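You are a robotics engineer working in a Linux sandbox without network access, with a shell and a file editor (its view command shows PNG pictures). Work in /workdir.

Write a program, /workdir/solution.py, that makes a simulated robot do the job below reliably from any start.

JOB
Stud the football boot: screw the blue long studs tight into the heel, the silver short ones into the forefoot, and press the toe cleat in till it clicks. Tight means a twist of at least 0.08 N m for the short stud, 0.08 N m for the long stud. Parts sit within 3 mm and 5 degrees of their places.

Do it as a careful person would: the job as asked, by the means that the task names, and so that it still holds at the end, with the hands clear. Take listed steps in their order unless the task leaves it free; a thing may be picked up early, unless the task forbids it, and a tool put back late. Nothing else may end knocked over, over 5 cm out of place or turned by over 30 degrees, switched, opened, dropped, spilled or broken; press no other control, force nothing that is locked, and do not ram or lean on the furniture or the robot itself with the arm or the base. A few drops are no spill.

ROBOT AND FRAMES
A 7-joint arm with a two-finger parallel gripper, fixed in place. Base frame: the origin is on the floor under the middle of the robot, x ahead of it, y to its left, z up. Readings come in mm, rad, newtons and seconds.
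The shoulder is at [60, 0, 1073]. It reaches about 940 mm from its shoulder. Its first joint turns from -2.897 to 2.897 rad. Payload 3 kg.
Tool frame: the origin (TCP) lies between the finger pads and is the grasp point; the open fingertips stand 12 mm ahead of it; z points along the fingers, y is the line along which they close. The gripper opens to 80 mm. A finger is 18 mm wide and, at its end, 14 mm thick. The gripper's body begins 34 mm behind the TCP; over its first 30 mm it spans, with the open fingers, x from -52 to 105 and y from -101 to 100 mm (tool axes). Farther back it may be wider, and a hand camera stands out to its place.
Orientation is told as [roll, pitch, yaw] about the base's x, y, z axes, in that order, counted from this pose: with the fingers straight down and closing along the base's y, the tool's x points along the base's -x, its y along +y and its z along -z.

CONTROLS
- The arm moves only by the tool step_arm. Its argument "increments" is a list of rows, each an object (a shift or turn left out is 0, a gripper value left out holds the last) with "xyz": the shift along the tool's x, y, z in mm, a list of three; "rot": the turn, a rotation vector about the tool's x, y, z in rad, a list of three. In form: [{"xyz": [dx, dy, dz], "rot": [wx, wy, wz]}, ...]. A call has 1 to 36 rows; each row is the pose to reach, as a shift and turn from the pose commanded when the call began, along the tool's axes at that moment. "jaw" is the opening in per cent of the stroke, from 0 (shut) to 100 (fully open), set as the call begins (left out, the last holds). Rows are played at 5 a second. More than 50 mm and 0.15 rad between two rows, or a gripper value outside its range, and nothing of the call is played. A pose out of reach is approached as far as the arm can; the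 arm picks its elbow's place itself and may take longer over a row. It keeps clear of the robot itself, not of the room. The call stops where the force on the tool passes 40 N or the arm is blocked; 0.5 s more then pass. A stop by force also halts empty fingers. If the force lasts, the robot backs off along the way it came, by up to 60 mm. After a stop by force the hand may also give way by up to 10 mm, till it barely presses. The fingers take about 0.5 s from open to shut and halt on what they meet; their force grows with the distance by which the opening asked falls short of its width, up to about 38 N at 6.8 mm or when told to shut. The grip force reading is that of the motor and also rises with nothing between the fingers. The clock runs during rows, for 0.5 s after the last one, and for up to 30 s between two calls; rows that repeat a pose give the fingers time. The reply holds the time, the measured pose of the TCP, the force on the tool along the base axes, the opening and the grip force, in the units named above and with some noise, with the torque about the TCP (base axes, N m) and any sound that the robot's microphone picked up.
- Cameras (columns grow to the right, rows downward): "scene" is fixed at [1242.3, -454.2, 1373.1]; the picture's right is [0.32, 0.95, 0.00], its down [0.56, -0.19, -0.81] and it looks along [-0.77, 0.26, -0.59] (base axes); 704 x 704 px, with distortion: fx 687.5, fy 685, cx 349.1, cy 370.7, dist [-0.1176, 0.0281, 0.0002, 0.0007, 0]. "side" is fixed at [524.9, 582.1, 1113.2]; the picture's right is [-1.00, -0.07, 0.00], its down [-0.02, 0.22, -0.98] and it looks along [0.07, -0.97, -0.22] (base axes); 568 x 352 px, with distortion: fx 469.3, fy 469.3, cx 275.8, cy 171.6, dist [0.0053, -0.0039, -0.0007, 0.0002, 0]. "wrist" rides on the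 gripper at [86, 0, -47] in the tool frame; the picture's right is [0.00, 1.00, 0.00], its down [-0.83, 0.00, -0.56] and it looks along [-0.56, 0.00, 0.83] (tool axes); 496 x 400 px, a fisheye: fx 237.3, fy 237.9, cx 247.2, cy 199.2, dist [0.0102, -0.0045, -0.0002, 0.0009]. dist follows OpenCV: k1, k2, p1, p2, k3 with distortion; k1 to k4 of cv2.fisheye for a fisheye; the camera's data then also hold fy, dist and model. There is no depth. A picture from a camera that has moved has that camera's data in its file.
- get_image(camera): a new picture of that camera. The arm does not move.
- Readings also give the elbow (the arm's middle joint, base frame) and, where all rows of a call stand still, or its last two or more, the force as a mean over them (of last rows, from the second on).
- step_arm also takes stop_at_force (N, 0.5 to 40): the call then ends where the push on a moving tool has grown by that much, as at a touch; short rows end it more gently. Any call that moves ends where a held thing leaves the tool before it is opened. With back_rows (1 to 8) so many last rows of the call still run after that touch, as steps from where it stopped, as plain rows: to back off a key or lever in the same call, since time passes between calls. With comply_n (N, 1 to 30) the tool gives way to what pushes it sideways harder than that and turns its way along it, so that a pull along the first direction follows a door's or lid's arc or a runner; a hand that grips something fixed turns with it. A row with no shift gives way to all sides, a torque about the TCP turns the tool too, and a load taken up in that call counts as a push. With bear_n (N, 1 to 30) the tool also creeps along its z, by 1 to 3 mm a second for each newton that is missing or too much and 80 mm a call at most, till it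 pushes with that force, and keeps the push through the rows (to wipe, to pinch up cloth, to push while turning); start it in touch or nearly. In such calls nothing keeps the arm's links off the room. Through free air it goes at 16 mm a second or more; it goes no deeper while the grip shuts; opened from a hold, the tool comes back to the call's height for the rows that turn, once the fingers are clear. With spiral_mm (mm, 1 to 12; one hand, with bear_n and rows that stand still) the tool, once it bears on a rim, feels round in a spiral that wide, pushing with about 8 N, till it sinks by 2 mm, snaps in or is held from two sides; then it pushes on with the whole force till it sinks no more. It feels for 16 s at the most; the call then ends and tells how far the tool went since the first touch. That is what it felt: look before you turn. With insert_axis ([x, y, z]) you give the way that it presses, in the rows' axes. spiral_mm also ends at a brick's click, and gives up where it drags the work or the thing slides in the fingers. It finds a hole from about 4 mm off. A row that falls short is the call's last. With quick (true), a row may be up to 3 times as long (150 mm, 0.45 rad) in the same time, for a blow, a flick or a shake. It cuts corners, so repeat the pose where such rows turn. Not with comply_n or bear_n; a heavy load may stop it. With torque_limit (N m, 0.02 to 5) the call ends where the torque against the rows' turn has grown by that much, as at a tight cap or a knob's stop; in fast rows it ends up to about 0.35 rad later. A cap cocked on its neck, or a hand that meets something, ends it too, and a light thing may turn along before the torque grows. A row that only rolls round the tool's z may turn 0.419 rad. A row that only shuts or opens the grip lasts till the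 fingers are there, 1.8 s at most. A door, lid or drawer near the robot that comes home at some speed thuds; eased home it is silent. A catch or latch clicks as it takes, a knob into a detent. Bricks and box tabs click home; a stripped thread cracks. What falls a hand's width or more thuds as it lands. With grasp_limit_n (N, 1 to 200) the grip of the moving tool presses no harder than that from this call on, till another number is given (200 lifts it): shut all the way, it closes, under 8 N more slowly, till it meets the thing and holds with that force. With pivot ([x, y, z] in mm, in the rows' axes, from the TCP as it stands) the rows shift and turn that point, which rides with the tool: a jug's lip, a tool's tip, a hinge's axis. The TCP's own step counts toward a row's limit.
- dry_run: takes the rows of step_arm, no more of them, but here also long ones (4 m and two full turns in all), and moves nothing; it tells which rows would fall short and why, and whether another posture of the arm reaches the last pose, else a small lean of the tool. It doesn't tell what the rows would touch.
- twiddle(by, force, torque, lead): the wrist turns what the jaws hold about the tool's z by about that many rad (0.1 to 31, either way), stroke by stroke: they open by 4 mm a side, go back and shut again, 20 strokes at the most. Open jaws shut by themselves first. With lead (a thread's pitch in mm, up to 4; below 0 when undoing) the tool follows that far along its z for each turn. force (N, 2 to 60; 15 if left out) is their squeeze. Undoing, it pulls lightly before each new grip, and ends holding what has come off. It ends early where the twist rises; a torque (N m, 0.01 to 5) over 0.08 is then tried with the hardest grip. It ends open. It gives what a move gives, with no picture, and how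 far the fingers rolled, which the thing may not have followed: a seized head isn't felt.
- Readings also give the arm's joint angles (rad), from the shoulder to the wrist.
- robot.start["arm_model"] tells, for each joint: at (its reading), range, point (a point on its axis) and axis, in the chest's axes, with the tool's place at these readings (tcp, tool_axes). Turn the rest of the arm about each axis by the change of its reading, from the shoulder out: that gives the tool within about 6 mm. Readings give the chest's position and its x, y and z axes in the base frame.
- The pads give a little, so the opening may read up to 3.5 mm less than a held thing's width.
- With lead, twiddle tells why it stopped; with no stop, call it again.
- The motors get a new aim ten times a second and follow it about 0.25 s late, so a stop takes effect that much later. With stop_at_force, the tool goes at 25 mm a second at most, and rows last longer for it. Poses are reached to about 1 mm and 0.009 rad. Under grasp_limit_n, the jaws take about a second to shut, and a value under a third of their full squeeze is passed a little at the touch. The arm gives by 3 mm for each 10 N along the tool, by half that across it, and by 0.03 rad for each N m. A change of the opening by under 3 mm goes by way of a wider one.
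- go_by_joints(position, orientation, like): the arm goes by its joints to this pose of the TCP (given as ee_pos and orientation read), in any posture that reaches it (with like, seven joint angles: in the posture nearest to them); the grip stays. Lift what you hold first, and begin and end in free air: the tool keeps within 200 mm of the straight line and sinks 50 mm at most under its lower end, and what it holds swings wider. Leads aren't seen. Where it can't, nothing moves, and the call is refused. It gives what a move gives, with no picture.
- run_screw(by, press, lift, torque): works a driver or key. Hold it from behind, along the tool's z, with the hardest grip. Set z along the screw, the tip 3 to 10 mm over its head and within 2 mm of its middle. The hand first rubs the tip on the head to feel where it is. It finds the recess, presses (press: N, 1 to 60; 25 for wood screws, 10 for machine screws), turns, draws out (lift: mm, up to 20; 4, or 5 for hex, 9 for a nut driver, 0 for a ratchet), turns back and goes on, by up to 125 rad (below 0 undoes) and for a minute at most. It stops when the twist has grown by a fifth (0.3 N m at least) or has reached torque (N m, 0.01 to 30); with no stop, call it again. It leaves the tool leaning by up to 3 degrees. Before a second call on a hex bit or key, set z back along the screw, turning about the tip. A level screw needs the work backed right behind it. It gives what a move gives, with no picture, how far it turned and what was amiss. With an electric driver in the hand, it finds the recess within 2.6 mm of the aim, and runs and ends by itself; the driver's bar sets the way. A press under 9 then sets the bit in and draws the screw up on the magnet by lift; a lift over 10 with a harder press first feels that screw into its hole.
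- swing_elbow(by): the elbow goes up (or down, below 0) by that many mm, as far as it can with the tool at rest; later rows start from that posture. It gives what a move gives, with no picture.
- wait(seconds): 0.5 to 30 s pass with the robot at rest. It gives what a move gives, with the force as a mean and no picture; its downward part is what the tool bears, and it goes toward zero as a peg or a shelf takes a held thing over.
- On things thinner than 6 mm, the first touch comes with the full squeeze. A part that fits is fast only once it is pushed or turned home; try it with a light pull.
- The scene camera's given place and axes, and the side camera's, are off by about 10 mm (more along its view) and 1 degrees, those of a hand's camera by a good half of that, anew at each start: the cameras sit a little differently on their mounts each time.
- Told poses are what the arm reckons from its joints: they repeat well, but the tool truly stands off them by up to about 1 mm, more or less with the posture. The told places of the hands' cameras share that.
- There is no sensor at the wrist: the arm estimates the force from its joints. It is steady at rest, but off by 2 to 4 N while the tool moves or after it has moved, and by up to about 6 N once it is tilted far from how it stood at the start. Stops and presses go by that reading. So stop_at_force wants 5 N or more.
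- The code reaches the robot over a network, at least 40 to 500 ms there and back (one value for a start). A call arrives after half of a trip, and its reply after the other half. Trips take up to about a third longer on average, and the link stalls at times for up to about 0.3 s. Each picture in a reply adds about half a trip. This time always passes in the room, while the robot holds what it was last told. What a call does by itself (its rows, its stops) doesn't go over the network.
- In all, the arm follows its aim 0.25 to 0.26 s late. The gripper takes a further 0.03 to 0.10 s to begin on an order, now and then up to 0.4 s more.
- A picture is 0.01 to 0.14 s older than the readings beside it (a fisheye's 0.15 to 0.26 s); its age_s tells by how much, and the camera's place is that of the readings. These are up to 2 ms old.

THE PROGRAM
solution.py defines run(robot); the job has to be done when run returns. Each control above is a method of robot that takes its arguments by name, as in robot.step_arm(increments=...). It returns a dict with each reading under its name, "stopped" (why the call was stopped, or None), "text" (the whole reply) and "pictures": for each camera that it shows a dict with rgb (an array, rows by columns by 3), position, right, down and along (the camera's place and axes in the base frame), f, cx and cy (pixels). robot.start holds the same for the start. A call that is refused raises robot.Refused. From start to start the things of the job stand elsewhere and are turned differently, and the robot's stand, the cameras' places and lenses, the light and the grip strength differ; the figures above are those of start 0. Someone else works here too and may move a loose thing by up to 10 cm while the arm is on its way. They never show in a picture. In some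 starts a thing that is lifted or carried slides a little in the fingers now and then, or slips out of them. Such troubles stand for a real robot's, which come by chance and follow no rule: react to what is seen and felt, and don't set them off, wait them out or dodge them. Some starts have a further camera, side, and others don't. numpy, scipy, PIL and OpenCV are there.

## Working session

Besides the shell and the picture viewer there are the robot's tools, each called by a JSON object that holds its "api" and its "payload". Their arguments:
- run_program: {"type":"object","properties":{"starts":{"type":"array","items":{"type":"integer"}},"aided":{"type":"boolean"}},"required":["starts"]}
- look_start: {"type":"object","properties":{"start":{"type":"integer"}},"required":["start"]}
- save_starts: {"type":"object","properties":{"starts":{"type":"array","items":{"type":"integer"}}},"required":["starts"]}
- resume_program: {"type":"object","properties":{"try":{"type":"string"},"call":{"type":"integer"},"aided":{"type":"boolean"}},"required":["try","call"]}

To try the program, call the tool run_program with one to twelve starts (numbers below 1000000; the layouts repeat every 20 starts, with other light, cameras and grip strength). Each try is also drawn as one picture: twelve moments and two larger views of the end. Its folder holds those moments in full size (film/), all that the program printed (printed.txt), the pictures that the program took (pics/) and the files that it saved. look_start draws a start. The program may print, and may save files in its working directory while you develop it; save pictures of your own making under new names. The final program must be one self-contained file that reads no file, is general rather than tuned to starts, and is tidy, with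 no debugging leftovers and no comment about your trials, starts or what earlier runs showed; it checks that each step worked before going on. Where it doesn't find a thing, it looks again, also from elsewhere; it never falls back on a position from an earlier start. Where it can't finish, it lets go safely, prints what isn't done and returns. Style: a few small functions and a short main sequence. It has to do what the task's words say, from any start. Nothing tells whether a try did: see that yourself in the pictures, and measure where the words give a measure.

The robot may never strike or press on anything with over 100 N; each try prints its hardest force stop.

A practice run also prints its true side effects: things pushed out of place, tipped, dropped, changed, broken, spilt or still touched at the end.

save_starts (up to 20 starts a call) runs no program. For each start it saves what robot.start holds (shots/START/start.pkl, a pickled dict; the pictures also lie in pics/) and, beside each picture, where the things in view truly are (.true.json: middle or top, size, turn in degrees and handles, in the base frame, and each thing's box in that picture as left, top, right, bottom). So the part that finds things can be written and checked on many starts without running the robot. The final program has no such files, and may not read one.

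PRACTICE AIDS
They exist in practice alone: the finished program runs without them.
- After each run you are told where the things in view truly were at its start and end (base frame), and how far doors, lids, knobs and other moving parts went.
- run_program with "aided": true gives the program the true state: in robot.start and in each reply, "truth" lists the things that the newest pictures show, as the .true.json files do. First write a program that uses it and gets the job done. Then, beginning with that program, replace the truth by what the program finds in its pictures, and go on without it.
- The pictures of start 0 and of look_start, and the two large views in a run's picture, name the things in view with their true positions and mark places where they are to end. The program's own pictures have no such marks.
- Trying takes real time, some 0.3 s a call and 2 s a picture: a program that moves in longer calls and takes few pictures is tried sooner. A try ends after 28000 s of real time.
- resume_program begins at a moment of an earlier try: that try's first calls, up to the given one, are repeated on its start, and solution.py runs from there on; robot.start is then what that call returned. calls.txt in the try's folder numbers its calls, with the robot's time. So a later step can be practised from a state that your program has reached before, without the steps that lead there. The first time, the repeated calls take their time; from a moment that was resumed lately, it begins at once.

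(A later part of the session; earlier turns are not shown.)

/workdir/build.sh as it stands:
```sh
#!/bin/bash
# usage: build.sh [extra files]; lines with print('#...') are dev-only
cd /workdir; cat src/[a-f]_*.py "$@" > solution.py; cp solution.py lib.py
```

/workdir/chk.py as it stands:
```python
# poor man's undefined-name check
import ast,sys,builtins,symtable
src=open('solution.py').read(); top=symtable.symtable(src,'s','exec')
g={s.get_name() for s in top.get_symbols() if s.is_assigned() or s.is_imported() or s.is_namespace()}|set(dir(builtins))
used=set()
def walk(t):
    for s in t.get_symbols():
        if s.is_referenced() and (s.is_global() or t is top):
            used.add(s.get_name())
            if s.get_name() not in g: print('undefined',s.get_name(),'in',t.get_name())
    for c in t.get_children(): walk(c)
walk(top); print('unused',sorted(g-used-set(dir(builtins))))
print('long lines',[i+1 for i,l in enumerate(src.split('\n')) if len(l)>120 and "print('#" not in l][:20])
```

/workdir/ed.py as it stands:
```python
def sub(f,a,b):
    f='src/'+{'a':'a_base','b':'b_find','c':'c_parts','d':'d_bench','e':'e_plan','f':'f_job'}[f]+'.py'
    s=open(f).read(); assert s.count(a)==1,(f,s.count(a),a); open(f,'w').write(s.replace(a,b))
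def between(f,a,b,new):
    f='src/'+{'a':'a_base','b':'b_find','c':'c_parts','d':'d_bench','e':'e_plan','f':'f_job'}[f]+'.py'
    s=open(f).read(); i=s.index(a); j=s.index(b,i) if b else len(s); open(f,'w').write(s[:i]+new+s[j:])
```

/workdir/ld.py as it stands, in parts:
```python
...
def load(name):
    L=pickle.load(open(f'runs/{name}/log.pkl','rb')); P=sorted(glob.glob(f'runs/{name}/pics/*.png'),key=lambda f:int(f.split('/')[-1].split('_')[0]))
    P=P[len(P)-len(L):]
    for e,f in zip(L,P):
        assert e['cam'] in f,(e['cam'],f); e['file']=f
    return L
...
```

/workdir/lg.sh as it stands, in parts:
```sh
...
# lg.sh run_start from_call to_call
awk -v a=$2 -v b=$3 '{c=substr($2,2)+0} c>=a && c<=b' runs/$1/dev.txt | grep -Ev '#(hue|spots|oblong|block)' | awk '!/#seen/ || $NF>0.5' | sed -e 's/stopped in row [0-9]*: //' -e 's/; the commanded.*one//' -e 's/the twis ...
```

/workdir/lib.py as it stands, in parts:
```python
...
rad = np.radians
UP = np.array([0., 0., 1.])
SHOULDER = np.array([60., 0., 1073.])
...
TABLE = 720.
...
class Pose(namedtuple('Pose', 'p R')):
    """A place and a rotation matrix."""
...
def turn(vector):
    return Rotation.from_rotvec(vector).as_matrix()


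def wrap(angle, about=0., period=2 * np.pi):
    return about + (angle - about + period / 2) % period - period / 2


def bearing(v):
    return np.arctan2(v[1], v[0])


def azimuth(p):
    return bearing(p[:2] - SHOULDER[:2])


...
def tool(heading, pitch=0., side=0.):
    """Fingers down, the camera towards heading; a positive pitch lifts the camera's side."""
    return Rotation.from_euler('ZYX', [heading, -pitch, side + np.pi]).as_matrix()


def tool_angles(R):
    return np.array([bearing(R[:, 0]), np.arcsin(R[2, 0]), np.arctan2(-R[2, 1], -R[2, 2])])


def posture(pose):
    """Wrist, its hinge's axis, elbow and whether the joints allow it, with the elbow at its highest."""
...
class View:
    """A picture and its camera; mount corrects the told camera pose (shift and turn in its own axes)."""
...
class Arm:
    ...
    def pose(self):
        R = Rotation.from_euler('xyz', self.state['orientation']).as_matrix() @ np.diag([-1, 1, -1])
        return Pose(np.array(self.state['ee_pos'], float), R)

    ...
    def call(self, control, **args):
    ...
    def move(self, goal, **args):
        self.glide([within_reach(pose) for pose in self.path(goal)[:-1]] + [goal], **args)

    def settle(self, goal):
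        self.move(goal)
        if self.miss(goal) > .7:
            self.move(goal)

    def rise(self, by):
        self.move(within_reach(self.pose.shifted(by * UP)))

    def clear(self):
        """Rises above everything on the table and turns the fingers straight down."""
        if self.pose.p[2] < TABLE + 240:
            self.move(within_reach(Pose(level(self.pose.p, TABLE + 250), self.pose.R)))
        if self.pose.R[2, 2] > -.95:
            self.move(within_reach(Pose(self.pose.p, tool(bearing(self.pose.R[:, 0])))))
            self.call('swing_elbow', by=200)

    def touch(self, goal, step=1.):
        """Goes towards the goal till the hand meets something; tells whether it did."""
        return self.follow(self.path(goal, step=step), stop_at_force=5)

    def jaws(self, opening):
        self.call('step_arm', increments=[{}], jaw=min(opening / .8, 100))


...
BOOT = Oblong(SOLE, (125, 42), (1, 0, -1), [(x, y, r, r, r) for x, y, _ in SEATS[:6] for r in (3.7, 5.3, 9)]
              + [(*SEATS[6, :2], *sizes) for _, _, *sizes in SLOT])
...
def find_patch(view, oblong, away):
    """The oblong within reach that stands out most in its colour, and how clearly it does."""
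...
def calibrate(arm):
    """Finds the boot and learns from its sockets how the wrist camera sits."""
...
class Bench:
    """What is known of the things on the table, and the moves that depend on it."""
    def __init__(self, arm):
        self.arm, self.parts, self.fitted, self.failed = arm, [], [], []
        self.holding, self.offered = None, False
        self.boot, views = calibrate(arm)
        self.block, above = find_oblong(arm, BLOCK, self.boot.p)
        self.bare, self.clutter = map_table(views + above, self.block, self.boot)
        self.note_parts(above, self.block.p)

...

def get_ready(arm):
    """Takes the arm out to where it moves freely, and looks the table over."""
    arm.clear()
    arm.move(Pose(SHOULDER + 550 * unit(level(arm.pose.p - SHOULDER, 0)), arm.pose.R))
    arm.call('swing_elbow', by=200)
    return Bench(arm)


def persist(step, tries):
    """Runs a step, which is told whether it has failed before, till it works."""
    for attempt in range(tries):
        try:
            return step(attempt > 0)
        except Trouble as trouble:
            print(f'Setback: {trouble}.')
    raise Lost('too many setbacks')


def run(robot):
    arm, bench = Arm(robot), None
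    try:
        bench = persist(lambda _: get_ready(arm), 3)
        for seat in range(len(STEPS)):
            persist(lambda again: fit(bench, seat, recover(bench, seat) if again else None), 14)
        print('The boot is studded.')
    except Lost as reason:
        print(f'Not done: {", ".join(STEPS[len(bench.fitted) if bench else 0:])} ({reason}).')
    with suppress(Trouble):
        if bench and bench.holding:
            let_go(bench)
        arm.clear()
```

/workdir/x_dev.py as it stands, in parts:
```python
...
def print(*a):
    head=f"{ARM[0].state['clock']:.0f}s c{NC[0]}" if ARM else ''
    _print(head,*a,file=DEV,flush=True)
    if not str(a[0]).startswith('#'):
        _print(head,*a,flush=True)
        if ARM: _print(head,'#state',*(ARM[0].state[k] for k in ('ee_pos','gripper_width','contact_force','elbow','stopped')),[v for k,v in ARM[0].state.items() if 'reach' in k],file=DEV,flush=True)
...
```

{"api": "run_program", "payload": {"starts": [105,111,102,104,106,107,108,110,113,119,114,117], "aided": true}}

```text
start 105: the program ran to its end; ended at 651 s after 150 calls; force stops 0; side effects: none; picture: runs/030_start105/film.png
truly, at the start (base frame, mm): football boot middle [280.0, 630.0, 794.0], turned -96.0 degrees; short stud middle [479.0, 322.0, 729.0], turned -177.0 degrees; short stud middle [335.0, 334.0, 729.0], turned -82.0 degrees; short stud middle [307.0, 360.0, 729.0], turned 117.0 degrees; short stud middle [407.0, 441.0, 729.0], turned -3.0 degrees; long stud middle [361.0, 464.0, 732.0], turned 170.0 degrees; long stud middle [399.0, 247.0, 732.0], turned 87.0 degrees; toe cleat middle [434.0, 382.0, 746.0], turned 28.0 degrees; shoe cleaner spray trigger middle [665.0, 338.0, 900.0], turned to -0.0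 degrees (shut 0.0, open 20.0); stud block middle [389.0, 365.0, 731.0], turned -40.0 degrees; shoe cleaner spray middle [693.0, 326.0, 832.0], turned -25.0 degrees; sponge middle [636.0, 425.0, 736.0]
truly, at the end (base frame, mm): football boot middle [280.0, 632.0, 792.0], turned -96.0 degrees; short stud middle [479.0, 322.0, 729.0], turned -177.0 degrees; short stud middle [335.0, 334.0, 729.0], turned -82.0 degrees; short stud middle [307.0, 360.0, 729.0], turned 117.0 degrees; short stud middle [407.0, 441.0, 729.0], turned -3.0 degrees; long stud middle [388.0, 510.0, 728.0], turned 43.0 degrees; long stud middle [316.0, 718.0, 871.0], turned -20.0 degrees; toe cleat middle [274.0, 521.0, 869.0], turned -96.0 degrees; stud block middle [389.0, 365.0, 731.0], turned -40.0 degrees; bamboo lacing stick middle [229.0, 841.0, 722.0], turned 116.0 degrees; shoe cleaner spray trigger middle [665.0, 338.0, 900.0], turned to -0.0 degrees (shut 0.0, open 20.0); cream polishing rag middle [533.0, 770.0, 726.0], its own corners [[459.0, 733.0, 723.0], [462.0, 733.0, 729.0], [558.0, 847.0, 729.0], [555.0, 847.0, 723.0]], 55% lying open; sponge middle [636.0, 425.0, 736.0]
truly, parts that move: shoe cleaner spray trigger turns from 0 (shut) to 20 (open) degrees: -0 at the start, -0 to -0 on the way, -0 at the end
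485s c90 fitted 0
650s c149 fitted 6
650s c149 real 915 cpu 79

start 111: the program ran to its end; ended at 496 s after 116 calls; force stops 0; side effects: none; picture: runs/030_start111/film.png
truly, at the start (base frame, mm): football boot middle [150.0, 678.0, 794.0], turned 74.0 degrees; short stud middle [216.0, 454.0, 729.0], turned -90.0 degrees; short stud middle [413.0, 406.0, 729.0], turned -32.0 degrees; short stud middle [327.0, 329.0, 729.0], turned -98.0 degrees; short stud middle [286.0, 520.0, 729.0], turned 37.0 degrees; long stud middle [228.0, 416.0, 732.0], turned -38.0 degrees; long stud middle [263.0, 392.0, 732.0], turned 17.0 degrees; toe cleat middle [298.0, 480.0, 746.0], turned -77.0 degrees
truly, at the end (base frame, mm): football boot middle [150.0, 679.0, 794.0], turned 74.0 degrees; short stud middle [216.0, 454.0, 729.0], turned -90.0 degrees; short stud middle [413.0, 406.0, 729.0], turned -32.0 degrees; short stud middle [327.0, 329.0, 729.0], turned -98.0 degrees; short stud middle [286.0, 520.0, 729.0], turned 37.0 degrees; long stud middle [100.0, 600.0, 872.0], turned -5.0 degrees; long stud middle [263.0, 392.0, 732.0], turned 17.0 degrees; toe cleat middle [174.0, 786.0, 872.0], turned -106.0 degrees; bamboo lacing stick middle [207.0, 857.0, 722.0], turned 113.0 degrees; black canvas shoe middle [416.0, 937.0, 764.0], turned -146.0 degrees; white sneaker middle [174.0, 1086.0, 773.0], turned -9.0 degrees; cream polishing rag middle [463.0, 841.0, 726.0], its own corners [[389.0, 804.0, 723.0], [392.0, 804.0, 729.0], [488.0, 917.0, 729.0], [485.0, 918.0, 723.0]], 55% lying open; striped lace middle [128.0, 1114.0, 750.0]; black canvas shoe middle [395.0, 1045.0, 764.0], turned 39.0 degrees; stud block middle [318.0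, 417.0, 731.0], turned -45.0 degrees
truly, parts that move: shoe cleaner spray trigger turns from 0 (shut) to 20 (open) degrees: -0 at the start, -0 to -0 on the way, -0 at the end
394s c76 fitted 0
494s c115 fitted 6
494s c115 real 673 cpu 40

start 102: the program ran to its end; ended at 674 s after 235 calls; force stops 0; side effects: none; picture: runs/030_start102/film.png
truly, at the start (base frame, mm): football boot middle [433.0, -441.0, 792.0], turned -41.0 degrees; short stud middle [297.0, -551.0, 729.0], turned 13.0 degrees; short stud middle [156.0, -693.0, 729.0], turned -73.0 degrees; short stud middle [98.0, -622.0, 729.0], turned -106.0 degrees; short stud middle [206.0, -688.0, 729.0], turned -106.0 degrees; long stud middle [263.0, -574.0, 742.0], turned -135.0 degrees; long stud middle [198.0, -509.0, 728.0], turned 82.0 degrees; toe cleat middle [183.0, -602.0, 746.0], turned -81.0 degrees
truly, at the end (base frame, mm): football boot middle [432.0, -441.0, 792.0], turned -41.0 degrees; short stud middle [297.0, -551.0, 729.0], turned 13.0 degrees; short stud middle [156.0, -693.0, 729.0], turned -73.0 degrees; short stud middle [98.0, -622.0, 729.0], turned -106.0 degrees; short stud middle [206.0, -688.0, 729.0], turned -106.0 degrees; long stud middle [383.0, -362.0, 871.0], turned 162.0 degrees; long stud middle [198.0, -509.0, 728.0], turned 82.0 degrees; toe cleat middle [183.0, -602.0, 746.0], turned -81.0 degrees; stud block middle [205.0, -601.0, 731.0], turned -135.0 degrees; bamboo lacing stick middle [704.0, -456.0, 722.0], turned 20.0 degrees
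truly, parts that move: shoe cleaner spray trigger turns from 0 (shut) to 20 (open) degrees: -0 at the start, -0 to -0 on the way, -0 at the end
30s c22 Setback: the sockets are not to be made out.
161s c81 Setback: test drop.
672s c234 fitted 0
672s c234 real 921 cpu 89

start 104: the program ran to its end; ended at 662 s after 222 calls; force stops 0; side effects: none; picture: runs/030_start104/film.png
truly, at the start (base frame, mm): football boot middle [553.0, -14.0, 792.0], turned -136.0 degrees; short stud middle [458.0, -462.0, 729.0], turned 1.0 degrees; short stud middle [583.0, -283.0, 729.0], turned 0.0 degrees; short stud middle [460.0, -315.0, 729.0], turned -96.0 degrees; short stud middle [445.0, -377.0, 729.0], turned -24.0 degrees; long stud middle [449.0, -434.0, 728.0], turned 92.0 degrees; long stud middle [592.0, -381.0, 728.0], turned -136.0 degrees; toe cleat middle [507.0, -280.0, 730.0], turned -32.0 degrees; stud block middle [520.0, -380.0, 731.0], turned -90.0 degrees
truly, at the end (base frame, mm): football boot middle [553.0, -14.0, 792.0], turned -136.0 degrees; short stud middle [562.0, -50.0, 869.0], turned -97.0 degrees; short stud middle [583.0, -283.0, 729.0], turned 0.0 degrees; short stud middle [460.0, -315.0, 729.0], turned -96.0 degrees; short stud middle [445.0, -377.0, 729.0], turned -24.0 degrees; long stud middle [449.0, -434.0, 728.0], turned 92.0 degrees; long stud middle [592.0, -381.0, 728.0], turned -136.0 degrees; toe cleat middle [507.0, -280.0, 730.0], turned -32.0 degrees; bamboo lacing stick middle [770.0, 75.0, 722.0], turned 65.0 degrees; stud block middle [520.0, -380.0, 731.0], turned -90.0 degrees
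truly, parts that move: shoe cleaner spray trigger turns from 0 (shut) to 20 (open) degrees: -0 at the start, -0 to -0 on the way, -0 at the end
192s c83 Setback: test drop.
660s c221 fitted 2
660s c221 real 951 cpu 105

start 106: the program ran to its end; ended at 787 s after 201 calls; force stops 0; side effects: none; picture: runs/030_start106/film.png
truly, at the start (base frame, mm): football boot middle [26.0, 728.0, 792.0], turned 38.0 degrees; short stud middle [280.0, 658.0, 729.0], turned 110.0 degrees; short stud middle [394.0, 607.0, 729.0], turned -8.0 degrees; short stud middle [400.0, 648.0, 740.0], turned 0.0 degrees; short stud middle [477.0, 675.0, 729.0], turned 72.0 degrees; long stud middle [304.0, 601.0, 728.0], turned -97.0 degrees; long stud middle [475.0, 616.0, 732.0], turned 177.0 degrees; toe cleat middle [425.0, 692.0, 747.0], turned 0.0 degrees
truly, at the end (base frame, mm): football boot middle [26.0, 728.0, 792.0], turned 38.0 degrees; short stud middle [269.0, 722.0, 728.0], turned -27.0 degrees; short stud middle [394.0, 607.0, 729.0], turned -8.0 degrees; short stud middle [400.0, 648.0, 740.0], turned 0.0 degrees; short stud middle [477.0, 675.0, 729.0], turned 72.0 degrees; long stud middle [-60.0, 693.0, 871.0], turned -109.0 degrees; long stud middle [475.0, 616.0, 732.0], turned 177.0 degrees; toe cleat middle [425.0, 692.0, 747.0], turned 0.0 degrees; bamboo lacing stick middle [-75.0, 920.0, 722.0], turned 155.0 degrees; white sneaker middle [-195.0, 1041.0, 773.0], turned 36.0 degrees
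truly, parts that move: shoe cleaner spray trigger turns from 0 (shut) to 20 (open) degrees: -0 at the start, -0 to -0 on the way, -0 at the end
227s c90 Setback: test drop.
785s c200 fitted 0
785s c200 real 1033 cpu 72

start 107: the program ran to its end; ended at 1153 s after 288 calls; force stops 0; side effects: none; picture: runs/030_start107/film.png
truly, at the start (base frame, mm): football boot middle [715.0, 93.0, 792.0], turned -116.0 degrees; short stud middle [627.0, -385.0, 729.0], turned 93.0 degrees; short stud middle [728.0, -266.0, 729.0], turned 144.0 degrees; short stud middle [613.0, -228.0, 729.0], turned 131.0 degrees; short stud middle [740.0, -187.0, 729.0], turned 48.0 degrees; long stud middle [758.0, -211.0, 728.0], turned -111.0 degrees; long stud middle [692.0, -260.0, 742.0], turned -90.0 degrees; toe cleat middle [611.0, -177.0, 730.0], turned 133.0 degrees
truly, at the end (base frame, mm): football boot middle [715.0, 93.0, 792.0], turned -116.0 degrees; short stud middle [627.0, -385.0, 729.0], turned 93.0 degrees; short stud middle [728.0, -266.0, 729.0], turned 144.0 degrees; short stud middle [613.0, -228.0, 729.0], turned 131.0 degrees; short stud middle [740.0, -187.0, 729.0], turned 48.0 degrees; long stud middle [732.0, 185.0, 871.0], turned 46.0 degrees; long stud middle [779.0, 161.0, 871.0], turned -78.0 degrees; toe cleat middle [611.0, -177.0, 730.0], turned 133.0 degrees; bamboo lacing stick middle [920.0, 175.0, 722.0], turned 65.0 degrees; white sneaker middle [1041.0, 295.0, 773.0], turned -54.0 degrees; striped lace middle [1029.0, 347.0, 750.0]
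truly, parts that move: shoe cleaner spray trigger turns from 0 (shut) to 20 (open) degrees: -0 at the start, -0 to -0 on the way, -0 at the end
125s c57 Setback: test drop.
716s c195 fitted 0
1151s c287 fitted 1
1151s c287 real 1415 cpu 87

start 108: the program ran to its end; ended at 716 s after 233 calls; force stops 0; side effects: boot stud on the floor; picture: runs/030_start108/film.png
truly, at the start (base frame, mm): football boot middle [467.0, 572.0, 792.0], turned 125.0 degrees; short stud middle [668.0, 182.0, 729.0], turned 142.0 degrees; short stud middle [639.0, 218.0, 729.0], turned -3.0 degrees; short stud middle [640.0, 390.0, 729.0], turned 8.0 degrees; short stud middle [623.0, 347.0, 729.0], turned -161.0 degrees; long stud middle [673.0, 332.0, 742.0], turned -48.0 degrees; long stud middle [606.0, 270.0, 728.0], turned 14.0 degrees; toe cleat middle [773.0, 243.0, 746.0], turned -5.0 degrees
truly, at the end (base frame, mm): football boot middle [447.0, 561.0, 792.0], turned 133.0 degrees; short stud middle [668.0, 182.0, 729.0], turned 142.0 degrees; short stud middle [639.0, 218.0, 729.0], turned -3.0 degrees; short stud middle [640.0, 390.0, 729.0], turned 8.0 degrees; short stud middle [623.0, 347.0, 729.0], turned -161.0 degrees; long stud middle [1288.0, -56.0, 8.0], turned 108.0 degrees; long stud middle [489.0, 477.0, 871.0], turned -162.0 degrees; toe cleat middle [773.0, 243.0, 746.0], turned -5.0 degrees; stud block middle [696.0, 272.0, 731.0], turned -48.0 degrees; bamboo lacing stick middle [527.0, 774.0, 722.0], turned 110.0 degrees
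truly, parts that move: shoe cleaner spray trigger turns from 0 (shut) to 20 (open) degrees: -0 at the start, -0 to -0 on the way, -0 at the end
123s c57 Setback: test drop.
586s c184 fitted 0
708s c232 lost no long stud is to be found
708s c232 real 969 cpu 82

start 110: the program ran to its end; ended at 889 s after 360 calls; force stops 0; side effects: none; picture: runs/030_start110/film.png
truly, at the start (base frame, mm): football boot middle [501.0, 426.0, 792.0], turned -138.0 degrees; short stud middle [685.0, 270.0, 729.0], turned 143.0 degrees; short stud middle [642.0, 204.0, 740.0], turned -45.0 degrees; short stud middle [645.0, 317.0, 729.0], turned -155.0 degrees; short stud middle [699.0, 147.0, 740.0], turned -45.0 degrees; long stud middle [577.0, 263.0, 728.0], turned -19.0 degrees; long stud middle [654.0, 134.0, 732.0], turned -31.0 degrees; toe cleat middle [704.0, 96.0, 730.0], turned 85.0 degrees
truly, at the end (base frame, mm): football boot middle [501.0, 426.0, 792.0], turned -138.0 degrees; short stud middle [685.0, 270.0, 729.0], turned 143.0 degrees; short stud middle [642.0, 204.0, 740.0], turned -45.0 degrees; short stud middle [645.0, 317.0, 729.0], turned -155.0 degrees; short stud middle [699.0, 147.0, 740.0], turned -45.0 degrees; long stud middle [577.0, 263.0, 728.0], turned -19.0 degrees; long stud middle [654.0, 134.0, 732.0], turned -31.0 degrees; toe cleat middle [527.0, 399.0, 747.0], turned 44.0 degrees; bamboo lacing stick middle [527.0, 704.0, 722.0], turned 110.0 degrees; white sneaker middle [527.0, 874.0, 773.0], turned -9.0 degrees; black canvas shoe middle [769.0, 725.0, 764.0], turned -146.0 degrees; striped lace middle [482.0, 902.0, 750.0]; cream polishing rag middle [816.0, 629.0, 726.0], its own corners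 [[742.0, 592.0, 723.0], [745.0, 592.0, 729.0], [841.0, 705.0, 729.0], [838.0, 706.0, 723.0]], 55% lying open; black canvas shoe middle [748.0, 833.0, 764.0], turned 39.0 degrees; white lace middle [702.0, 921.0, 726.0]; white lace middle [718.0, 937.0, 734.0]
truly, parts that move: shoe cleaner spray trigger turns from 0 (shut) to 20 (open) degrees: -0 at the start, -0 to -0 on the way, -0 at the end
222s c107 Setback: test drop.
887s c359 lost no toe cleat is to be found
887s c359 real 1259 cpu 255

start 113: the program ran to its end; ended at 666 s after 211 calls; force stops 0; side effects: none; picture: runs/030_start113/film.png
truly, at the start (base frame, mm): football boot middle [457.0, 419.0, 792.0], turned 9.0 degrees; short stud middle [589.0, 130.0, 729.0], turned 156.0 degrees; short stud middle [655.0, 255.0, 729.0], turned -141.0 degrees; short stud middle [532.0, 208.0, 729.0], turned 32.0 degrees; short stud middle [660.0, 67.0, 729.0], turned -75.0 degrees; long stud middle [580.0, 267.0, 728.0], turned -44.0 degrees; long stud middle [679.0, 215.0, 732.0], turned 32.0 degrees; toe cleat middle [747.0, 180.0, 730.0], turned -81.0 degrees
truly, at the end (base frame, mm): football boot middle [457.0, 419.0, 792.0], turned 9.0 degrees; short stud middle [589.0, 130.0, 729.0], turned 156.0 degrees; short stud middle [655.0, 255.0, 729.0], turned -141.0 degrees; short stud middle [532.0, 208.0, 729.0], turned 32.0 degrees; short stud middle [470.0, 455.0, 869.0], turned -101.0 degrees; long stud middle [580.0, 267.0, 728.0], turned -44.0 degrees; long stud middle [679.0, 215.0, 732.0], turned 32.0 degrees; toe cleat middle [565.0, 442.0, 869.0], turned 9.0 degrees; bamboo lacing stick middle [491.0, 668.0, 722.0], turned 110.0 degrees; stud block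 middle [636.0, 170.0, 731.0], turned -45.0 degrees; cream polishing rag middle [781.0, 593.0, 726.0], its own corners [[707.0, 556.0, 723.0], [710.0, 557.0, 729.0], [806.0, 670.0, 729.0], [803.0, 671.0, 723.0]], 55% lying open; black canvas shoe middle [734.0, 690.0, 764.0], turned -146.0 degrees; white sneaker middle [492.0, 839.0, 773.0], turned -9.0 degrees
truly, parts that move: shoe cleaner spray trigger turns from 0 (shut) to 20 (open) degrees: -0 at the start, -0 to -0 on the way, -0 at the end
402s c171 fitted 6
664s c210 fitted 2
664s c210 real 970 cpu 85

start 119: the program ran to its end; ended at 15 s after 12 calls; force stops 0; side effects: none; picture: runs/030_start119/film.png
truly, at the start (base frame, mm): football boot middle [35.0, 702.0, 792.0], turned 58.0 degrees; short stud middle [114.0, 561.0, 729.0], turned 23.0 degrees; short stud middle [288.0, 466.0, 729.0], turned -75.0 degrees; short stud middle [216.0, 386.0, 729.0], turned 13.0 degrees; short stud middle [253.0, 419.0, 729.0], turned -15.0 degrees; long stud middle [179.0, 589.0, 728.0], turned 94.0 degrees; long stud middle [79.0, 506.0, 732.0], turned -121.0 degrees; toe cleat middle [281.0, 531.0, 730.0], turned -69.0 degrees
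truly, at the end (base frame, mm): football boot middle [35.0, 702.0, 792.0], turned 58.0 degrees; short stud middle [114.0, 561.0, 729.0], turned 23.0 degrees; short stud middle [288.0, 466.0, 729.0], turned -75.0 degrees; short stud middle [216.0, 386.0, 729.0], turned 13.0 degrees; short stud middle [253.0, 419.0, 729.0], turned -15.0 degrees; long stud middle [179.0, 589.0, 728.0], turned 94.0 degrees; long stud middle [79.0, 506.0, 732.0], turned -121.0 degrees; toe cleat middle [281.0, 531.0, 730.0], turned -69.0 degrees; stud block middle [177.0, 488.0, 731.0], turned -45.0 degrees
8s c4 Setback: the arm did not get where it was sent.
12s c8 Setback: the arm did not get where it was sent.
15s c12 Setback: the arm did not get where it was sent.
15s c12 lost too many setbacks
15s c12 real 33 cpu 2

start 114: the program ran to its end; ended at 692 s after 139 calls; force stops 0; side effects: none; picture: runs/030_start114/film.png
truly, at the start (base frame, mm): football boot middle [602.0, 486.0, 792.0], turned -151.0 degrees; short stud middle [738.0, 218.0, 729.0], turned -90.0 degrees; short stud middle [899.0, 236.0, 728.0], turned 168.0 degrees; short stud middle [682.0, 252.0, 729.0], turned 29.0 degrees; short stud middle [673.0, 351.0, 729.0], turned 149.0 degrees; long stud middle [727.0, 379.0, 732.0], turned 167.0 degrees; long stud middle [765.0, 306.0, 742.0], turned -46.0 degrees; toe cleat middle [767.0, 185.0, 730.0], turned 123.0 degrees
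truly, at the end (base frame, mm): football boot middle [602.0, 486.0, 792.0], turned -151.0 degrees; short stud middle [738.0, 218.0, 729.0], turned -90.0 degrees; short stud middle [899.0, 236.0, 728.0], turned 168.0 degrees; short stud middle [682.0, 252.0, 729.0], turned 29.0 degrees; short stud middle [673.0, 351.0, 729.0], turned 149.0 degrees; long stud middle [727.0, 379.0, 732.0], turned 167.0 degrees; long stud middle [693.0, 506.0, 871.0], turned -109.0 degrees; toe cleat middle [508.0, 427.0, 869.0], turned -151.0 degrees; stud block middle [763.0, 276.0, 731.0], turned -45.0 degrees; bamboo lacing stick middle [598.0, 774.0, 722.0], turned 110.0 degrees
truly, parts that move: shoe cleaner spray trigger turns from 0 (shut) to 20 (open) degrees: -0 at the start, -0 to -0 on the way, -0 at the end
560s c83 fitted 0
690s c138 fitted 6
690s c138 real 916 cpu 60

start 117: the program ran to its end; ended at 581 s after 179 calls; force stops 0; side effects: none; picture: runs/030_start117/film.png
truly, at the start (base frame, mm): football boot middle [374.0, 641.0, 792.0], turned 41.0 degrees; short stud middle [496.0, 403.0, 729.0], turned 174.0 degrees; short stud middle [700.0, 370.0, 729.0], turned -127.0 degrees; short stud middle [706.0, 349.0, 729.0], turned 132.0 degrees; short stud middle [690.0, 239.0, 728.0], turned 93.0 degrees; long stud middle [612.0, 245.0, 732.0], turned 99.0 degrees; long stud middle [528.0, 413.0, 732.0], turned -177.0 degrees; toe cleat middle [594.0, 434.0, 730.0], turned -128.0 degrees
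truly, at the end (base frame, mm): football boot middle [374.0, 641.0, 792.0], turned 41.0 degrees; short stud middle [496.0, 403.0, 729.0], turned 174.0 degrees; short stud middle [700.0, 370.0, 729.0], turned -127.0 degrees; short stud middle [706.0, 349.0, 729.0], turned 132.0 degrees; short stud middle [450.0, 664.0, 869.0], turned 148.0 degrees; long stud middle [612.0, 245.0, 732.0], turned 99.0 degrees; long stud middle [528.0, 413.0, 732.0], turned -177.0 degrees; toe cleat middle [454.0, 718.0, 869.0], turned 41.0 degrees; bamboo lacing stick middle [456.0, 845.0, 722.0], turned 110.0 degrees; white sneaker middle [457.0, 1015.0, 773.0], turned -9.0 degrees
truly, parts that move: shoe cleaner spray trigger turns from 0 (shut) to 20 (open) degrees: -0 at the start, -0 to -0 on the way, -0 at the end
232s c107 fitted 6
580s c178 fitted 5
580s c178 real 824 cpu 65
```

```bash
cd /workdir
cat runs/030_start119/dev.txt | cut -c1-330; echo; head -5 runs/030_start102/dev.txt | cut -c1-200; echo; grep -h '#adjust' runs/030_*/dev.txt | awk '{print $(NF-2),$(NF-1),$NF}' | xargs; echo; sed -n 1,40p runs/030_start108/dev.txt | grep -Ev '#(views|fit|block)' | cut -c1-260
```

```text
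8s c4 Setback: the arm did not get where it was sent.
8s c4 #state [-157.5, 562.3, 1066.8] 79.9 [0.2, 0.0, 0.2] [-232.1, 101.0, 1180.0] None ["row 11 (row 11: the arm would meet the robot's body; short by 8.0 mm and 0.035 rad)"]
12s c8 Setback: the arm did not get where it was sent.
12s c8 #state [-110.2, 546.4, 1070.4] 79.9 [0.7, -0.5, -0.3] [-221.0, 85.0, 1216.9] None ["row 3 (row 3: the arm would meet the robot's body; short by 9.0 mm and 0.035 rad)"]
15s c12 Setback: the arm did not get where it was sent.
15s c12 #state [-90.9, 542.3, 1071.5] 79.9 [-0.4, -0.7, 0.6] [-223.8, 88.9, 1206.9] None ["row 2 (row 2: the arm would meet the robot's body; short by 17.0 mm and 0.052 rad)"]
15s c12 lost too many setbacks
15s c12 #state [-90.9, 542.3, 1071.5] 79.9 [-0.4, -0.7, 0.6] [-223.8, 88.9, 1206.9] None ["row 2 (row 2: the arm would meet the robot's body; short by 17.0 mm and 0.052 rad)"]
15s c12 real 33 cpu 2
15s c12 #state [-90.9, 542.3, 1071.5] 79.9 [-0.4, -0.7, 0.6] [-223.8, 88.9, 1206.9] None ["row 2 (row 2: the arm would meet the robot's body; short by 17.0 mm and 0.052 rad)"]

30s c22 #adjust [-27.017, 2.673, -14.437, -0.021, 0.169, -0.096, 430.958, -432.748, 0.044, -0.073, 0.18] 873.0 14 0.06
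30s c22 Setback: the sockets are not to be made out.
30s c22 #state [425.1, -430.6, 935.4] 80.1 [-1.9, 3.1, -2.0] [118.7, -150.1, 1357.0] None []
69s c46 #adjust [-3.86, 6.687, -5.576, -0.006, 0.015, -0.011, 432.36, -441.853, 0.001, 0.002, 0.023] 865.3 47 0.21
106s c60 #oblong [ 205.  -601.7  736. ] 1.19

873.0 14 0.06 865.3 47 0.21 865.3 44 0.23 866.5 44 0.42 865.1 46 0.17 865.6 43 0.21 865.3 44 0.22 865.1 47 0.4 866.6 47 0.17 865.2 45 0.24 865.6 43 0.24 865.6 42 0.36

33s c22 #adjust [0.136, 8.596, 1.175, 0.002, -0.003, -0.001, 467.883, 570.381, -0.002, 0.002, -0.023] 865.3 44 0.22
68s c36 #oblong [696.4 270.7 736. ] 1.19
68s c36 #survey l0.73@673,330 s0.69@624,345 s0.63@637,216 s0.56@639,390 l0.38@608,269 s0.31@776,247 s0.27@775,234 s0.25@520,431 s0.24@737,250 s0.24@542,192 s0.23@667,179 s0.23@925,273 s0.23@898,113 s0.22@501,232 s0.22@455,277 s0.21@487,273 s0.21@489,423 s0.21@
88s c43 #seen [('long stud', 0, [673.4, 330.2, 740.0]), ('short stud', 122, [623.4, 345.7, 729.0])]
88s c43 #grip 0.3 margin 3.5 angles [102.  -0.  -0.] in hand [ 0. -0. 10.] open 26.0 release None
107s c48 #lowered False [0.4 0.6 0.1]
110s c50 #width 15.4 expected 16.0 force 24.3
118s c54 #drop at [409.8 526.9 924.8]
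120s c55 #heard thud
122s c56 #heard thud, thud
123s c57 Setback: test drop.
123s c57 #state [410.1, 527.1, 924.9] 0.0 [2.1, -2.3, -1.9] [266.0, 242.1, 1148.0] None []
152s c74 #boot 0.69 [[-7.5, -5.8, -0.0], [-31.9, -21.4, -0.0]]
152s c74 #survey s0.96@623,346 s0.63@637,216 s0.56@639,390 l0.38@608,269 s0.31@776,247 s0.27@775,234 s0.24@737,250 s0.24@542,192 s0.23@667,179 s0.23@925,273 s0.23@898,113 s0.22@501,232 s0.22@455,277 s0.21@487,273 s0.21@553,206 s0.20@553,180 s0.20@514,215 s0.55
176s c81 #seen []
208s c94 #oblong [696.6 270.7 736. ] 1.25
208s c94 #survey s0.23@925,273 s0.23@898,113 s0.22@455,277 s0.21@487,273 s0.55@301,564 s0.30@323,412 s0.28@269,535 s0.28@427,305 s0.27@336,399 s0.23@568,552 s0.23@533,777 s0.22@568,744 s0.22@554,567 s0.21@467,679 s0.21@445,311 s0.21@313,423 s0.21@299,436 s0.21
231s c102 #seen [('long stud', 90, [539.1, 299.7, 728.0])]
231s c102 #grip 2.24 margin 3.5 angles [-180.  -20.   -0.] in hand [-0.  -0.   7.5] open 28.5 release 30
247s c106 #lowered True [-0.4 -0.3 -0.7]
249s c108 #width 17.6 expected 18.5 force 23.8
264s c115 #set down [-0.2 -0.2 -0.3] 17.6
```

```bash
cd /workdir && for s in 105 111 106 114 113; do echo == $s; grep -E '#(contact|spiral|twiddle|seat|press|heard)' runs/030_start$s/dev.txt | sed -e 's/stopped in row [0-9]*: //' -e 's/; the commanded.*one//' -e 's/the twist at the wrist rose to the torque asked for/TORQ/' -e 's/it sank.*/SANK/' -e 's/  */ /g' | cut -d' ' -f3- | cut -c1-140; done
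```

```text
== 105
#seat 0 [-0.6 0.8 -0. ] 0.89 lean 0.0
#contact [-0.2 -0.7 0.7]
#spiral [-0.9 -0.7 0.8] None
#twiddle 13.509 6 [-1.3 -1.6 2. ] 25.6 None
#twiddle 13.509 6 [-1.3 -1.1 7. ] 25.8 None
#twiddle 10.385 6 [-1.4 -1.4 5.6] 25.9 TORQ
#twiddle 2.862 5 [-1.1 -1.3 5.5] 25.6 TORQ
#twiddle 5.952 8 [-1.4 -1.4 5. ] 26.6 TORQ
#twiddle 2.862 5 [-1.3 -1.2 5. ] 26.6 TORQ
#twiddle 2.862 4 [-1.4 -1.2 5.3] 26.2 TORQ
#twiddle 1.763 4 [-3.4 -0.3 5.5] 26.8 TORQ
#seated [(260, 0.9, -2), (28, 0.49, -2), (-65, 0.36, -2)] [0.9 2.4 3.8] [0.8, 0.56, 0.49]
#seat 6 [ 1.5 -0.7 -0. ] 0.83 lean 0.0
#heard snap
#contact [ 0.2 -1.2 5.6]
#seated [(557, 1.13, 0), (525, 1.09, -2), (146, 0.62, -2)] [0. 0.5 3.8] [0.91, 0.86, 0.72]
== 111
#seat 0 [-0.1 -0.3 -0. ] 0.98 lean 0.0
#contact [ 0.1 -0.4 0.5]
#spiral [-1.5 1.6 1.2] None
#twiddle 13.509 6 [-0.8 -0.2 2.2] 25.8 None
#twiddle 13.509 5 [-2. 0.7 6.4] 25.8 None
#twiddle 10.734 6 [-1.5 -0.9 6. ] 26.1 TORQ
#twiddle 9.495 7 [-0.8 -1.7 4.4] 26.7 TORQ
#twiddle 0.035 2 [-2.6 0.6 5.2] 26.7 TORQ
#seated [(252, 0.96, -1), (145, 0.69, -2), (-26, 0.41, 0)] [0.8 0.5 3.8] [0.64, 0.61, 0.51]
#seat 6 [ 3. 2.4 -0. ] 0.95 lean 0.0
#contact [0.3 0. 0.5]
#heard snap
#press {'bear_n': 8, 'spiral_mm': 4} snap [172.2 787.4 881.5] SANK
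#seated [(397, 1.03, -1), (282, 0.85, -2), (110, 0.6, -2)] [0. 1. 3.8] [0.83, 0.81, 0.75]
== 106
#seat 0 [ 0.3 0. -0. ] 0.78 lean 0.0
#contact [-0.2 -0. 0.3]
#spiral [ 1.6 -1.3 0.9] SANK
#twiddle 13.509 5 [ 0.2 -1.5 2. ] 25.6 None
#twiddle 13.509 5 [ 0.2 -0.7 6.4] 25.8 None
#twiddle 10.542 7 [ 0.5 -1.5 5.5] 26.2 TORQ
#twiddle 4.206 6 [ 0.2 -1.4 5.7] 25.8 TORQ
#twiddle 5.306 6 [-0.1 -1. 5. ] 25.4 TORQ
#twiddle 2.793 6 [ 0.4 -1.9 4.7] 25.6 TORQ
#twiddle 1.082 4 [ 1. -1.3 5.2] 25.6 TORQ
#seated [(269, 0.99, 0), (278, 0.91, -2), (14, 0.47, -2)] [0.5 0. 3.8] [0.52, 0.45, 0.57]
== 114
#seat 0 [-0. -1. 0.] 0.82 lean 3.0
#contact [-0.1 -1.3 0.7]
#spiral [-0. -1.2 0.6] SANK
#twiddle 13.509 6 [-1.1 -1. -0.4] 25.5 None
#twiddle 13.509 6 [-1.2 -0.7 6.6] 26.1 None
#twiddle 10.647 7 [-0.7 -1.9 4.3] 26.4 TORQ
#twiddle 6.039 11 [-0.5 -1.7 3.8] 26.7 TORQ
#twiddle 3.124 5 [-1. -1.2 3.4] 27.3 TORQ
#twiddle 13.509 6 [-0.8 -2.4 1.3] 27.0 None
#twiddle 10.036 9 [-1. -1.3 1.9] 28.4 TORQ
#twiddle 1.71 4 [-0.6 -1.8 4.3] 25.8 TORQ
#seated [(295, 0.97, 0), (344, 0.95, -2), (68, 0.55, -2)] [-0.1 -0.5 3.8] [0.69, 0.48, 0.49]
#seat 6 [ 1. 1.7 -0. ] 0.94 lean 0.0
#contact [ 0.5 -0.2 5.6]
#heard snap
#press {'bear_n': 8, 'spiral_mm': 4} snap [509.1 424.8 878.7] SANK
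#seated [(552, 1.14, -1), (340, 0.87, -2), (142, 0.62, 1)] [-1. 0.6 3.8] [0.96, 1.01, 0.97]
== 113
#seat 6 [ 0.8 -1.7 0. ] 0.96 lean 0.0
#contact [ 1. -1.1 3.7]
#heard snap
#press {'bear_n': 8, 'spiral_mm': 4} snap [565.4 440.7 878.2] SANK
#seated [(503, 1.11, 0), (494, 1.09, -2), (113, 0.59, -2)] [0.6 0.4 3.8] [0.87, 0.91, 0.75]
#seat 2 [-0.6 0.3 -0. ] 0.7 lean 0.0
#contact [-0.4 -0.3 1.1]
#spiral [-0.3 -0.3 1.2] SANK
#twiddle 13.509 6 [-0.3 -0.7 1.8] 25.6 None
#twiddle 13.509 5 [ 0. -1. 6.1] 26.0 None
#twiddle 11.257 8 [ 0. -0.5 6.8] 26.4 TORQ
#twiddle 1.728 4 [ 0.5 -0.8 4.6] 25.6 TORQ
#seated [(241, 0.88, 0), (283, 0.86, -2), (33, 0.5, -2)] [-0.5 0. 3.8] [1.12, 0.85, 0.88]
```

{"api": "save_starts", "payload": {"starts": [119,99,102]}}

```text
shots/119: start.pkl, pics/000_scene.true.json, pics/000_wrist.true.json, pics/000_side.true.json
shots/99: start.pkl, pics/000_scene.true.json, pics/000_wrist.true.json, pics/000_side.true.json
shots/102: start.pkl, pics/000_scene.true.json, pics/000_wrist.true.json, pics/000_side.true.json
```

```bash
cd /workdir && cat runs/030_start119/calls.txt; grep -n '#twiddle' runs/030_start114/dev.txt | cut -c1-60; cat > z.py <<'E'
from ld import *
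for s in (19,99,119):
    d=pickle.load(open(f'shots/{s}/start.pkl','rb')); print(s,d['ee_pos'],d['orientation'],d['joint angles'],d['elbow'])
    p,sc=find_patch(View(d['pictures']['scene']),BOOT,None); print('   guess',p.p,round(sc,2))
L=load('030_start119'); print([(e['call'],e['pose'][0].round(),np.degrees(tool_angles(e['pose'][1])).round()) for e in L])
import collections
for s in range(60):
    d=pickle.load(open(f'shots/{s}/start.pkl','rb')); print(s,np.round(d['ee_pos']).tolist(),round(np.degrees(azimuth(np.array(d['ee_pos'])))),round(d['joint angles'][6],1),end=' | ') if s<20 else 0
E
python3 z.py
```

```text
1 1.9 s step_arm
2 3.0 s swing_elbow
3 3.1 s get_image
4 7.5 s step_arm
5 8.4 s step_arm
6 9.5 s swing_elbow
7 9.5 s get_image
8 11.5 s step_arm
9 12.2 s step_arm
10 13.1 s swing_elbow
11 13.1 s get_image
12 14.7 s step_arm
17:157s c60 #twiddle 13.509 6 [-1.1 -1.  -0.4] 25.5 None
18:214s c62 #twiddle 13.509 6 [-1.2 -0.7  6.6] 26.1 None
19:270s c64 #twiddle 10.647 7 [-0.7 -1.9  4.3] 26.4 the twis
20:343s c66 #twiddle 6.039 11 [-0.5 -1.7  3.8] 26.7 the twis
21:376s c68 #twiddle 3.124 5 [-1.  -1.2  3.4] 27.3 the twist
22:437s c70 #twiddle 13.509 6 [-0.8 -2.4  1.3] 27.0 None
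23:516s c73 #twiddle 10.036 9 [-1.  -1.3  1.9] 28.4 the twis
24:542s c75 #twiddle 1.71 4 [-0.6 -1.8  4.3] 25.8 the twist 
19 [345.8, 340.0, 1098.0] [0.0, 0.002, -0.004] [0.866, -0.332, 0.005, 2.354, 0.003, 1.121, 0.873] [43.1, -19.0, 1399.0]
   guess [ 35. 680. 865.] 2.69
99 [296.0, 475.1, 1140.9] [0.0, 0.0, 0.0] [1.108, -0.093, 0.002, 1.997, 0.0, 1.237, 1.11] [83.1, 47.1, 1395.0]
   guess [ 30. 700. 865.] 2.58
119 [-231.4, 370.3, 1063.0] [0.002, 0.002, 0.002] [0.932, -0.627, 1.164, 2.3, 0.62, 1.192, 1.759] [-95.1, -82.1, 1348.0]
   guess [ 45. 695. 865.] 2.74
[(3, array([-280.,  432., 1073.]), array([-180.,    0.,   -0.])), (7, array([-139.,  513., 1073.]), array([-138.,    0.,    0.])), (11, array([-104.,  525., 1073.]), array([-128.,    0.,    0.]))]
0 [295.0, -381.0, 1043.0] -58 -1.0 | 1 [388.0, 318.0, 1146.0] 44 0.8 | 2 [68.0, -424.0, 1148.0] -89 -1.5 | 3 [-63.0, 481.0, 1126.0] 104 1.6 | 4 [344.0, -342.0, 1109.0] -50 -0.6 | 5 [101.0, 390.0, 1048.0] 84 1.4 | 6 [362.0, 164.0, 1135.0] 28 0.5 | 7 [505.0, -141.0, 1142.0] -18 -0.3 | 8 [358.0, 328.0, 1075.0] 48 0.8 | 9 [-141.0, 367.0, 1064.0] 119 1.6 | 10 [379.0, 386.0, 1085.0] 50 0.9 | 11 [-100.0, 475.0, 1107.0] 109 1.8 | 12 [396.0, 107.0, 1083.0] 18 0.3 | 13 [419.0, 160.0, 1071.0] 24 0.4 | 14 [224.0, 421.0, 1127.0] 69 1.2 | 15 [411.0, -6.0, 1121.0] -1 -0.0 | 16 [55.0, 389.0, 1112.0] 91 1.4 | 17 [429.0, -14.0, 1098.0] -2 -0.0 | 18 [287.0, 481.0, 1116.0] 65 1.1 | 19 [346.0, 340.0, 1098.0] 50 0.9 | 
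```

```bash
cd /workdir
python3 - <<'E'
from ed import *
between('a',"    def clear(self):","    def touch(",'''    def straighten(self):
        """Goes, high over the table, to a posture from which the arm moves freely: elbow up and fingers down."""
        self.rise(max(TABLE + 315 - self.pose.p[2], 0))
        way = float(np.clip(azimuth(self.pose.p), -1.6, 1.6))
        goal = Pose(SHOULDER + turn(way * UP) @ [580, 0, 0], tool(way + np.pi))
        with suppress(Trouble):
            self.call('go_by_joints', position=list(goal.p), orientation=[0, 0, way], like=[way, .2, 0, 1.9, 0, 1.2, 0])
        self.move(goal)
        self.call('swing_elbow', by=200)

    def clear(self):
        """Rises above everything on the table."""
        if self.pose.R[2, 2] > -.95 or self.state['elbow'][2] < posture(self.pose)[2][2] - 50:
            self.straighten()
        elif self.pose.p[2] < TABLE + 240:
            self.rise(TABLE + 250 - self.pose.p[2])

''')
between('f',"def get_ready(","def persist(","")
sub('f',"lambda _: get_ready(arm), 3","lambda _: Bench(arm), 4")
sub('d',"        self.boot, views = calibrate(arm)\n","        arm.straighten()\n        self.boot, views = calibrate(arm)\n")
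E
cat > x_res.py <<'E'

def bare_arm(robot):
    arm=Arm.__new__(Arm); arm.robot,arm.state,arm.mount,arm.clicked=robot,robot.start,np.zeros(6),False; return arm
def stud(robot):
    t=[x for x in robot.get_image(camera='wrist')['truth'] if 'stud' in x['name'] and x['centre'][2]>860]
    return t[0] if t else dict(yaw=np.nan,centre=None)
def spin(arm,a,**k):
    n=int(abs(a)/.14)+1
    return arm.call('step_arm',increments=[dict(rot=[0,0,a*(i+1)/n]) for i in range(n)],**k)
E
cat > x_exp.py <<'E'
def run(robot):
    arm=bare_arm(robot); t=stud(robot); print(t, arm.state['joint angles'], arm.state['wrist_torque'])
    p=arm.pose.p-.8*UP
    h=bearing(arm.pose.R[:,0]); spin(arm,wrap(h-rad(t['yaw']+30),period=np.pi/3)); arm.settle(Pose(p,arm.pose.R))
    print('open',arm.state['wrist_torque'],np.degrees(bearing(arm.pose.R[:,0])).round(1))
    arm.jaws(0); print('shut',arm.width,arm.state['gripper_force'],arm.state['wrist_torque'],stud(robot)['yaw'])
    for a in [-.025]*8+[.03]*22:
        r=spin(arm,a); print(a,np.degrees(bearing(arm.pose.R[:,0])).round(1),'stud',stud(robot)['yaw'],'w',arm.width,'T',round(float(np.dot(r['wrist_torque'],arm.pose.R[:,2])),3),r.get('heard') or '')
E
./build.sh x_res.py x_exp.py; python3 chk.py; cat src/[a-f]_*.py > lib.py
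```

```text
unused ['_', 'run']
long lines [842, 1163]
```

{"api": "resume_program", "payload": {"try": "030_start114", "call": 64, "aided": true}}

```text
start 114: the program ran to its end; ended at 300 s after 65 calls; force stops 0; side effects: boot stud is still touched; picture: runs/032_start114/film.png
truly, at the start (base frame, mm): football boot middle [602.0, 486.0, 792.0], turned -151.0 degrees; short stud middle [738.0, 218.0, 729.0], turned -90.0 degrees; short stud middle [899.0, 236.0, 728.0], turned 168.0 degrees; short stud middle [682.0, 252.0, 729.0], turned 29.0 degrees; short stud middle [673.0, 351.0, 729.0], turned 149.0 degrees; long stud middle [727.0, 379.0, 732.0], turned 167.0 degrees; long stud middle [765.0, 306.0, 742.0], turned -46.0 degrees; toe cleat middle [767.0, 185.0, 730.0], turned 123.0 degrees
truly, at the end (base frame, mm): football boot middle [602.0, 486.0, 792.0], turned -151.0 degrees; short stud middle [738.0, 218.0, 729.0], turned -90.0 degrees; short stud middle [899.0, 236.0, 728.0], turned 168.0 degrees; short stud middle [682.0, 252.0, 729.0], turned 29.0 degrees; short stud middle [673.0, 351.0, 729.0], turned 149.0 degrees; long stud middle [727.0, 379.0, 732.0], turned 167.0 degrees; long stud middle [693.0, 506.0, 871.0], turned -109.0 degrees; toe cleat middle [767.0, 185.0, 730.0], turned 123.0 degrees; stud block middle [763.0, 276.0, 731.0], turned -45.0 degrees; cream polishing rag middle [887.0, 699.0, 726.0], its own corners [[813.0, 662.0, 723.0], [816.0, 663.0, 729.0], [912.0, 776.0, 729.0], [909.0, 776.0, 723.0]], 55% lying open; bamboo lacing stick middle [598.0, 774.0, 722.0], turned 110.0 degrees; black canvas shoe middle [840.0, 796.0, 764.0], turned -146.0 degrees; sponge middle [990.0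, 354.0, 736.0]; brown dusting brush middle [1054.0, 509.0, 737.0], turned 43.0 degrees; shoe cleaner spray trigger middle [1019.0, 268.0, 900.0], turned to -0.0 degrees (shut 0.0, open 20.0); black canvas shoe middle [819.0, 904.0, 764.0], turned 39.0 degrees
truly, parts that move: shoe cleaner spray trigger turns from 0 (shut) to 20 (open) degrees: -0 at the start, -0 to -0 on the way, -0 at the end
{'name': 'long stud', 'centre': [693.0, 506.0, 871.0], 'size': [16.0, 19.0, 24.0], 'yaw': -109.0, 'tilt': 0, 'foot_top_z': [860.0, 883.0]} [0.548, 1.117, 0.258, 0.833, -0.237, 1.145, -0.934] [-0.25, 0.04, 0.0]
open [-0.41, -0.04, -0.01] -79.2
shut 15.1 42.4 [-0.43, -0.09, 0.03] -109.0
-0.025 -77.8 stud -108.0 w 15.1 T 0.198 
-0.025 -76.4 stud -107.0 w 15.1 T 0.269 
-0.025 -75.0 stud -106.0 w 15.1 T 0.15 
-0.025 -73.6 stud -104.0 w 15.1 T 0.256 
-0.025 -72.2 stud -103.0 w 15.1 T 0.181 
-0.025 -70.8 stud -101.0 w 15.1 T 0.132 
-0.025 -69.3 stud -100.0 w 15.1 T -0.016 
-0.025 -67.6 stud -98.0 w 15.1 T 0.108 
0.03 -68.9 stud -99.0 w 15.1 T -0.027 
0.03 -70.9 stud -101.0 w 15.1 T 0.004 
0.03 -72.4 stud -103.0 w 15.1 T -0.046 
0.03 -74.3 stud -104.0 w 15.1 T 0.027 
0.03 -75.6 stud -106.0 w 15.1 T -0.013 
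0.03 -77.5 stud -107.0 w 15.1 T -0.0 
0.03 -79.0 stud -109.0 w 15.1 T -0.092 
0.03 -80.6 stud -109.0 w 15.1 T -0.148 
0.03 -82.3 stud -109.0 w 15.4 T -0.169 
0.03 -83.8 stud -109.0 w 15.1 T -0.253 
0.03 -85.6 stud -109.0 w 15.4 T -0.314 
0.03 -87.4 stud -109.0 w 15.7 T -0.263 
0.03 -89.3 stud -109.0 w 15.9 T -0.214 
0.03 -90.8 stud -109.0 w 16.2 T -0.18 
0.03 -92.8 stud -109.0 w 16.5 T -0.134 
0.03 -94.2 stud -109.0 w 16.5 T -0.135 
0.03 -95.9 stud -109.0 w 16.8 T -0.177 
0.03 -98.0 stud -109.0 w 16.8 T -0.26 
0.03 -99.6 stud -109.0 w 16.8 T -0.282 
0.03 -101.5 stud -109.0 w 17.1 T -0.25 
0.03 -103.0 stud -109.0 w 17.1 T -0.233 
0.03 -104.9 stud -109.0 w 17.1 T -0.195
```

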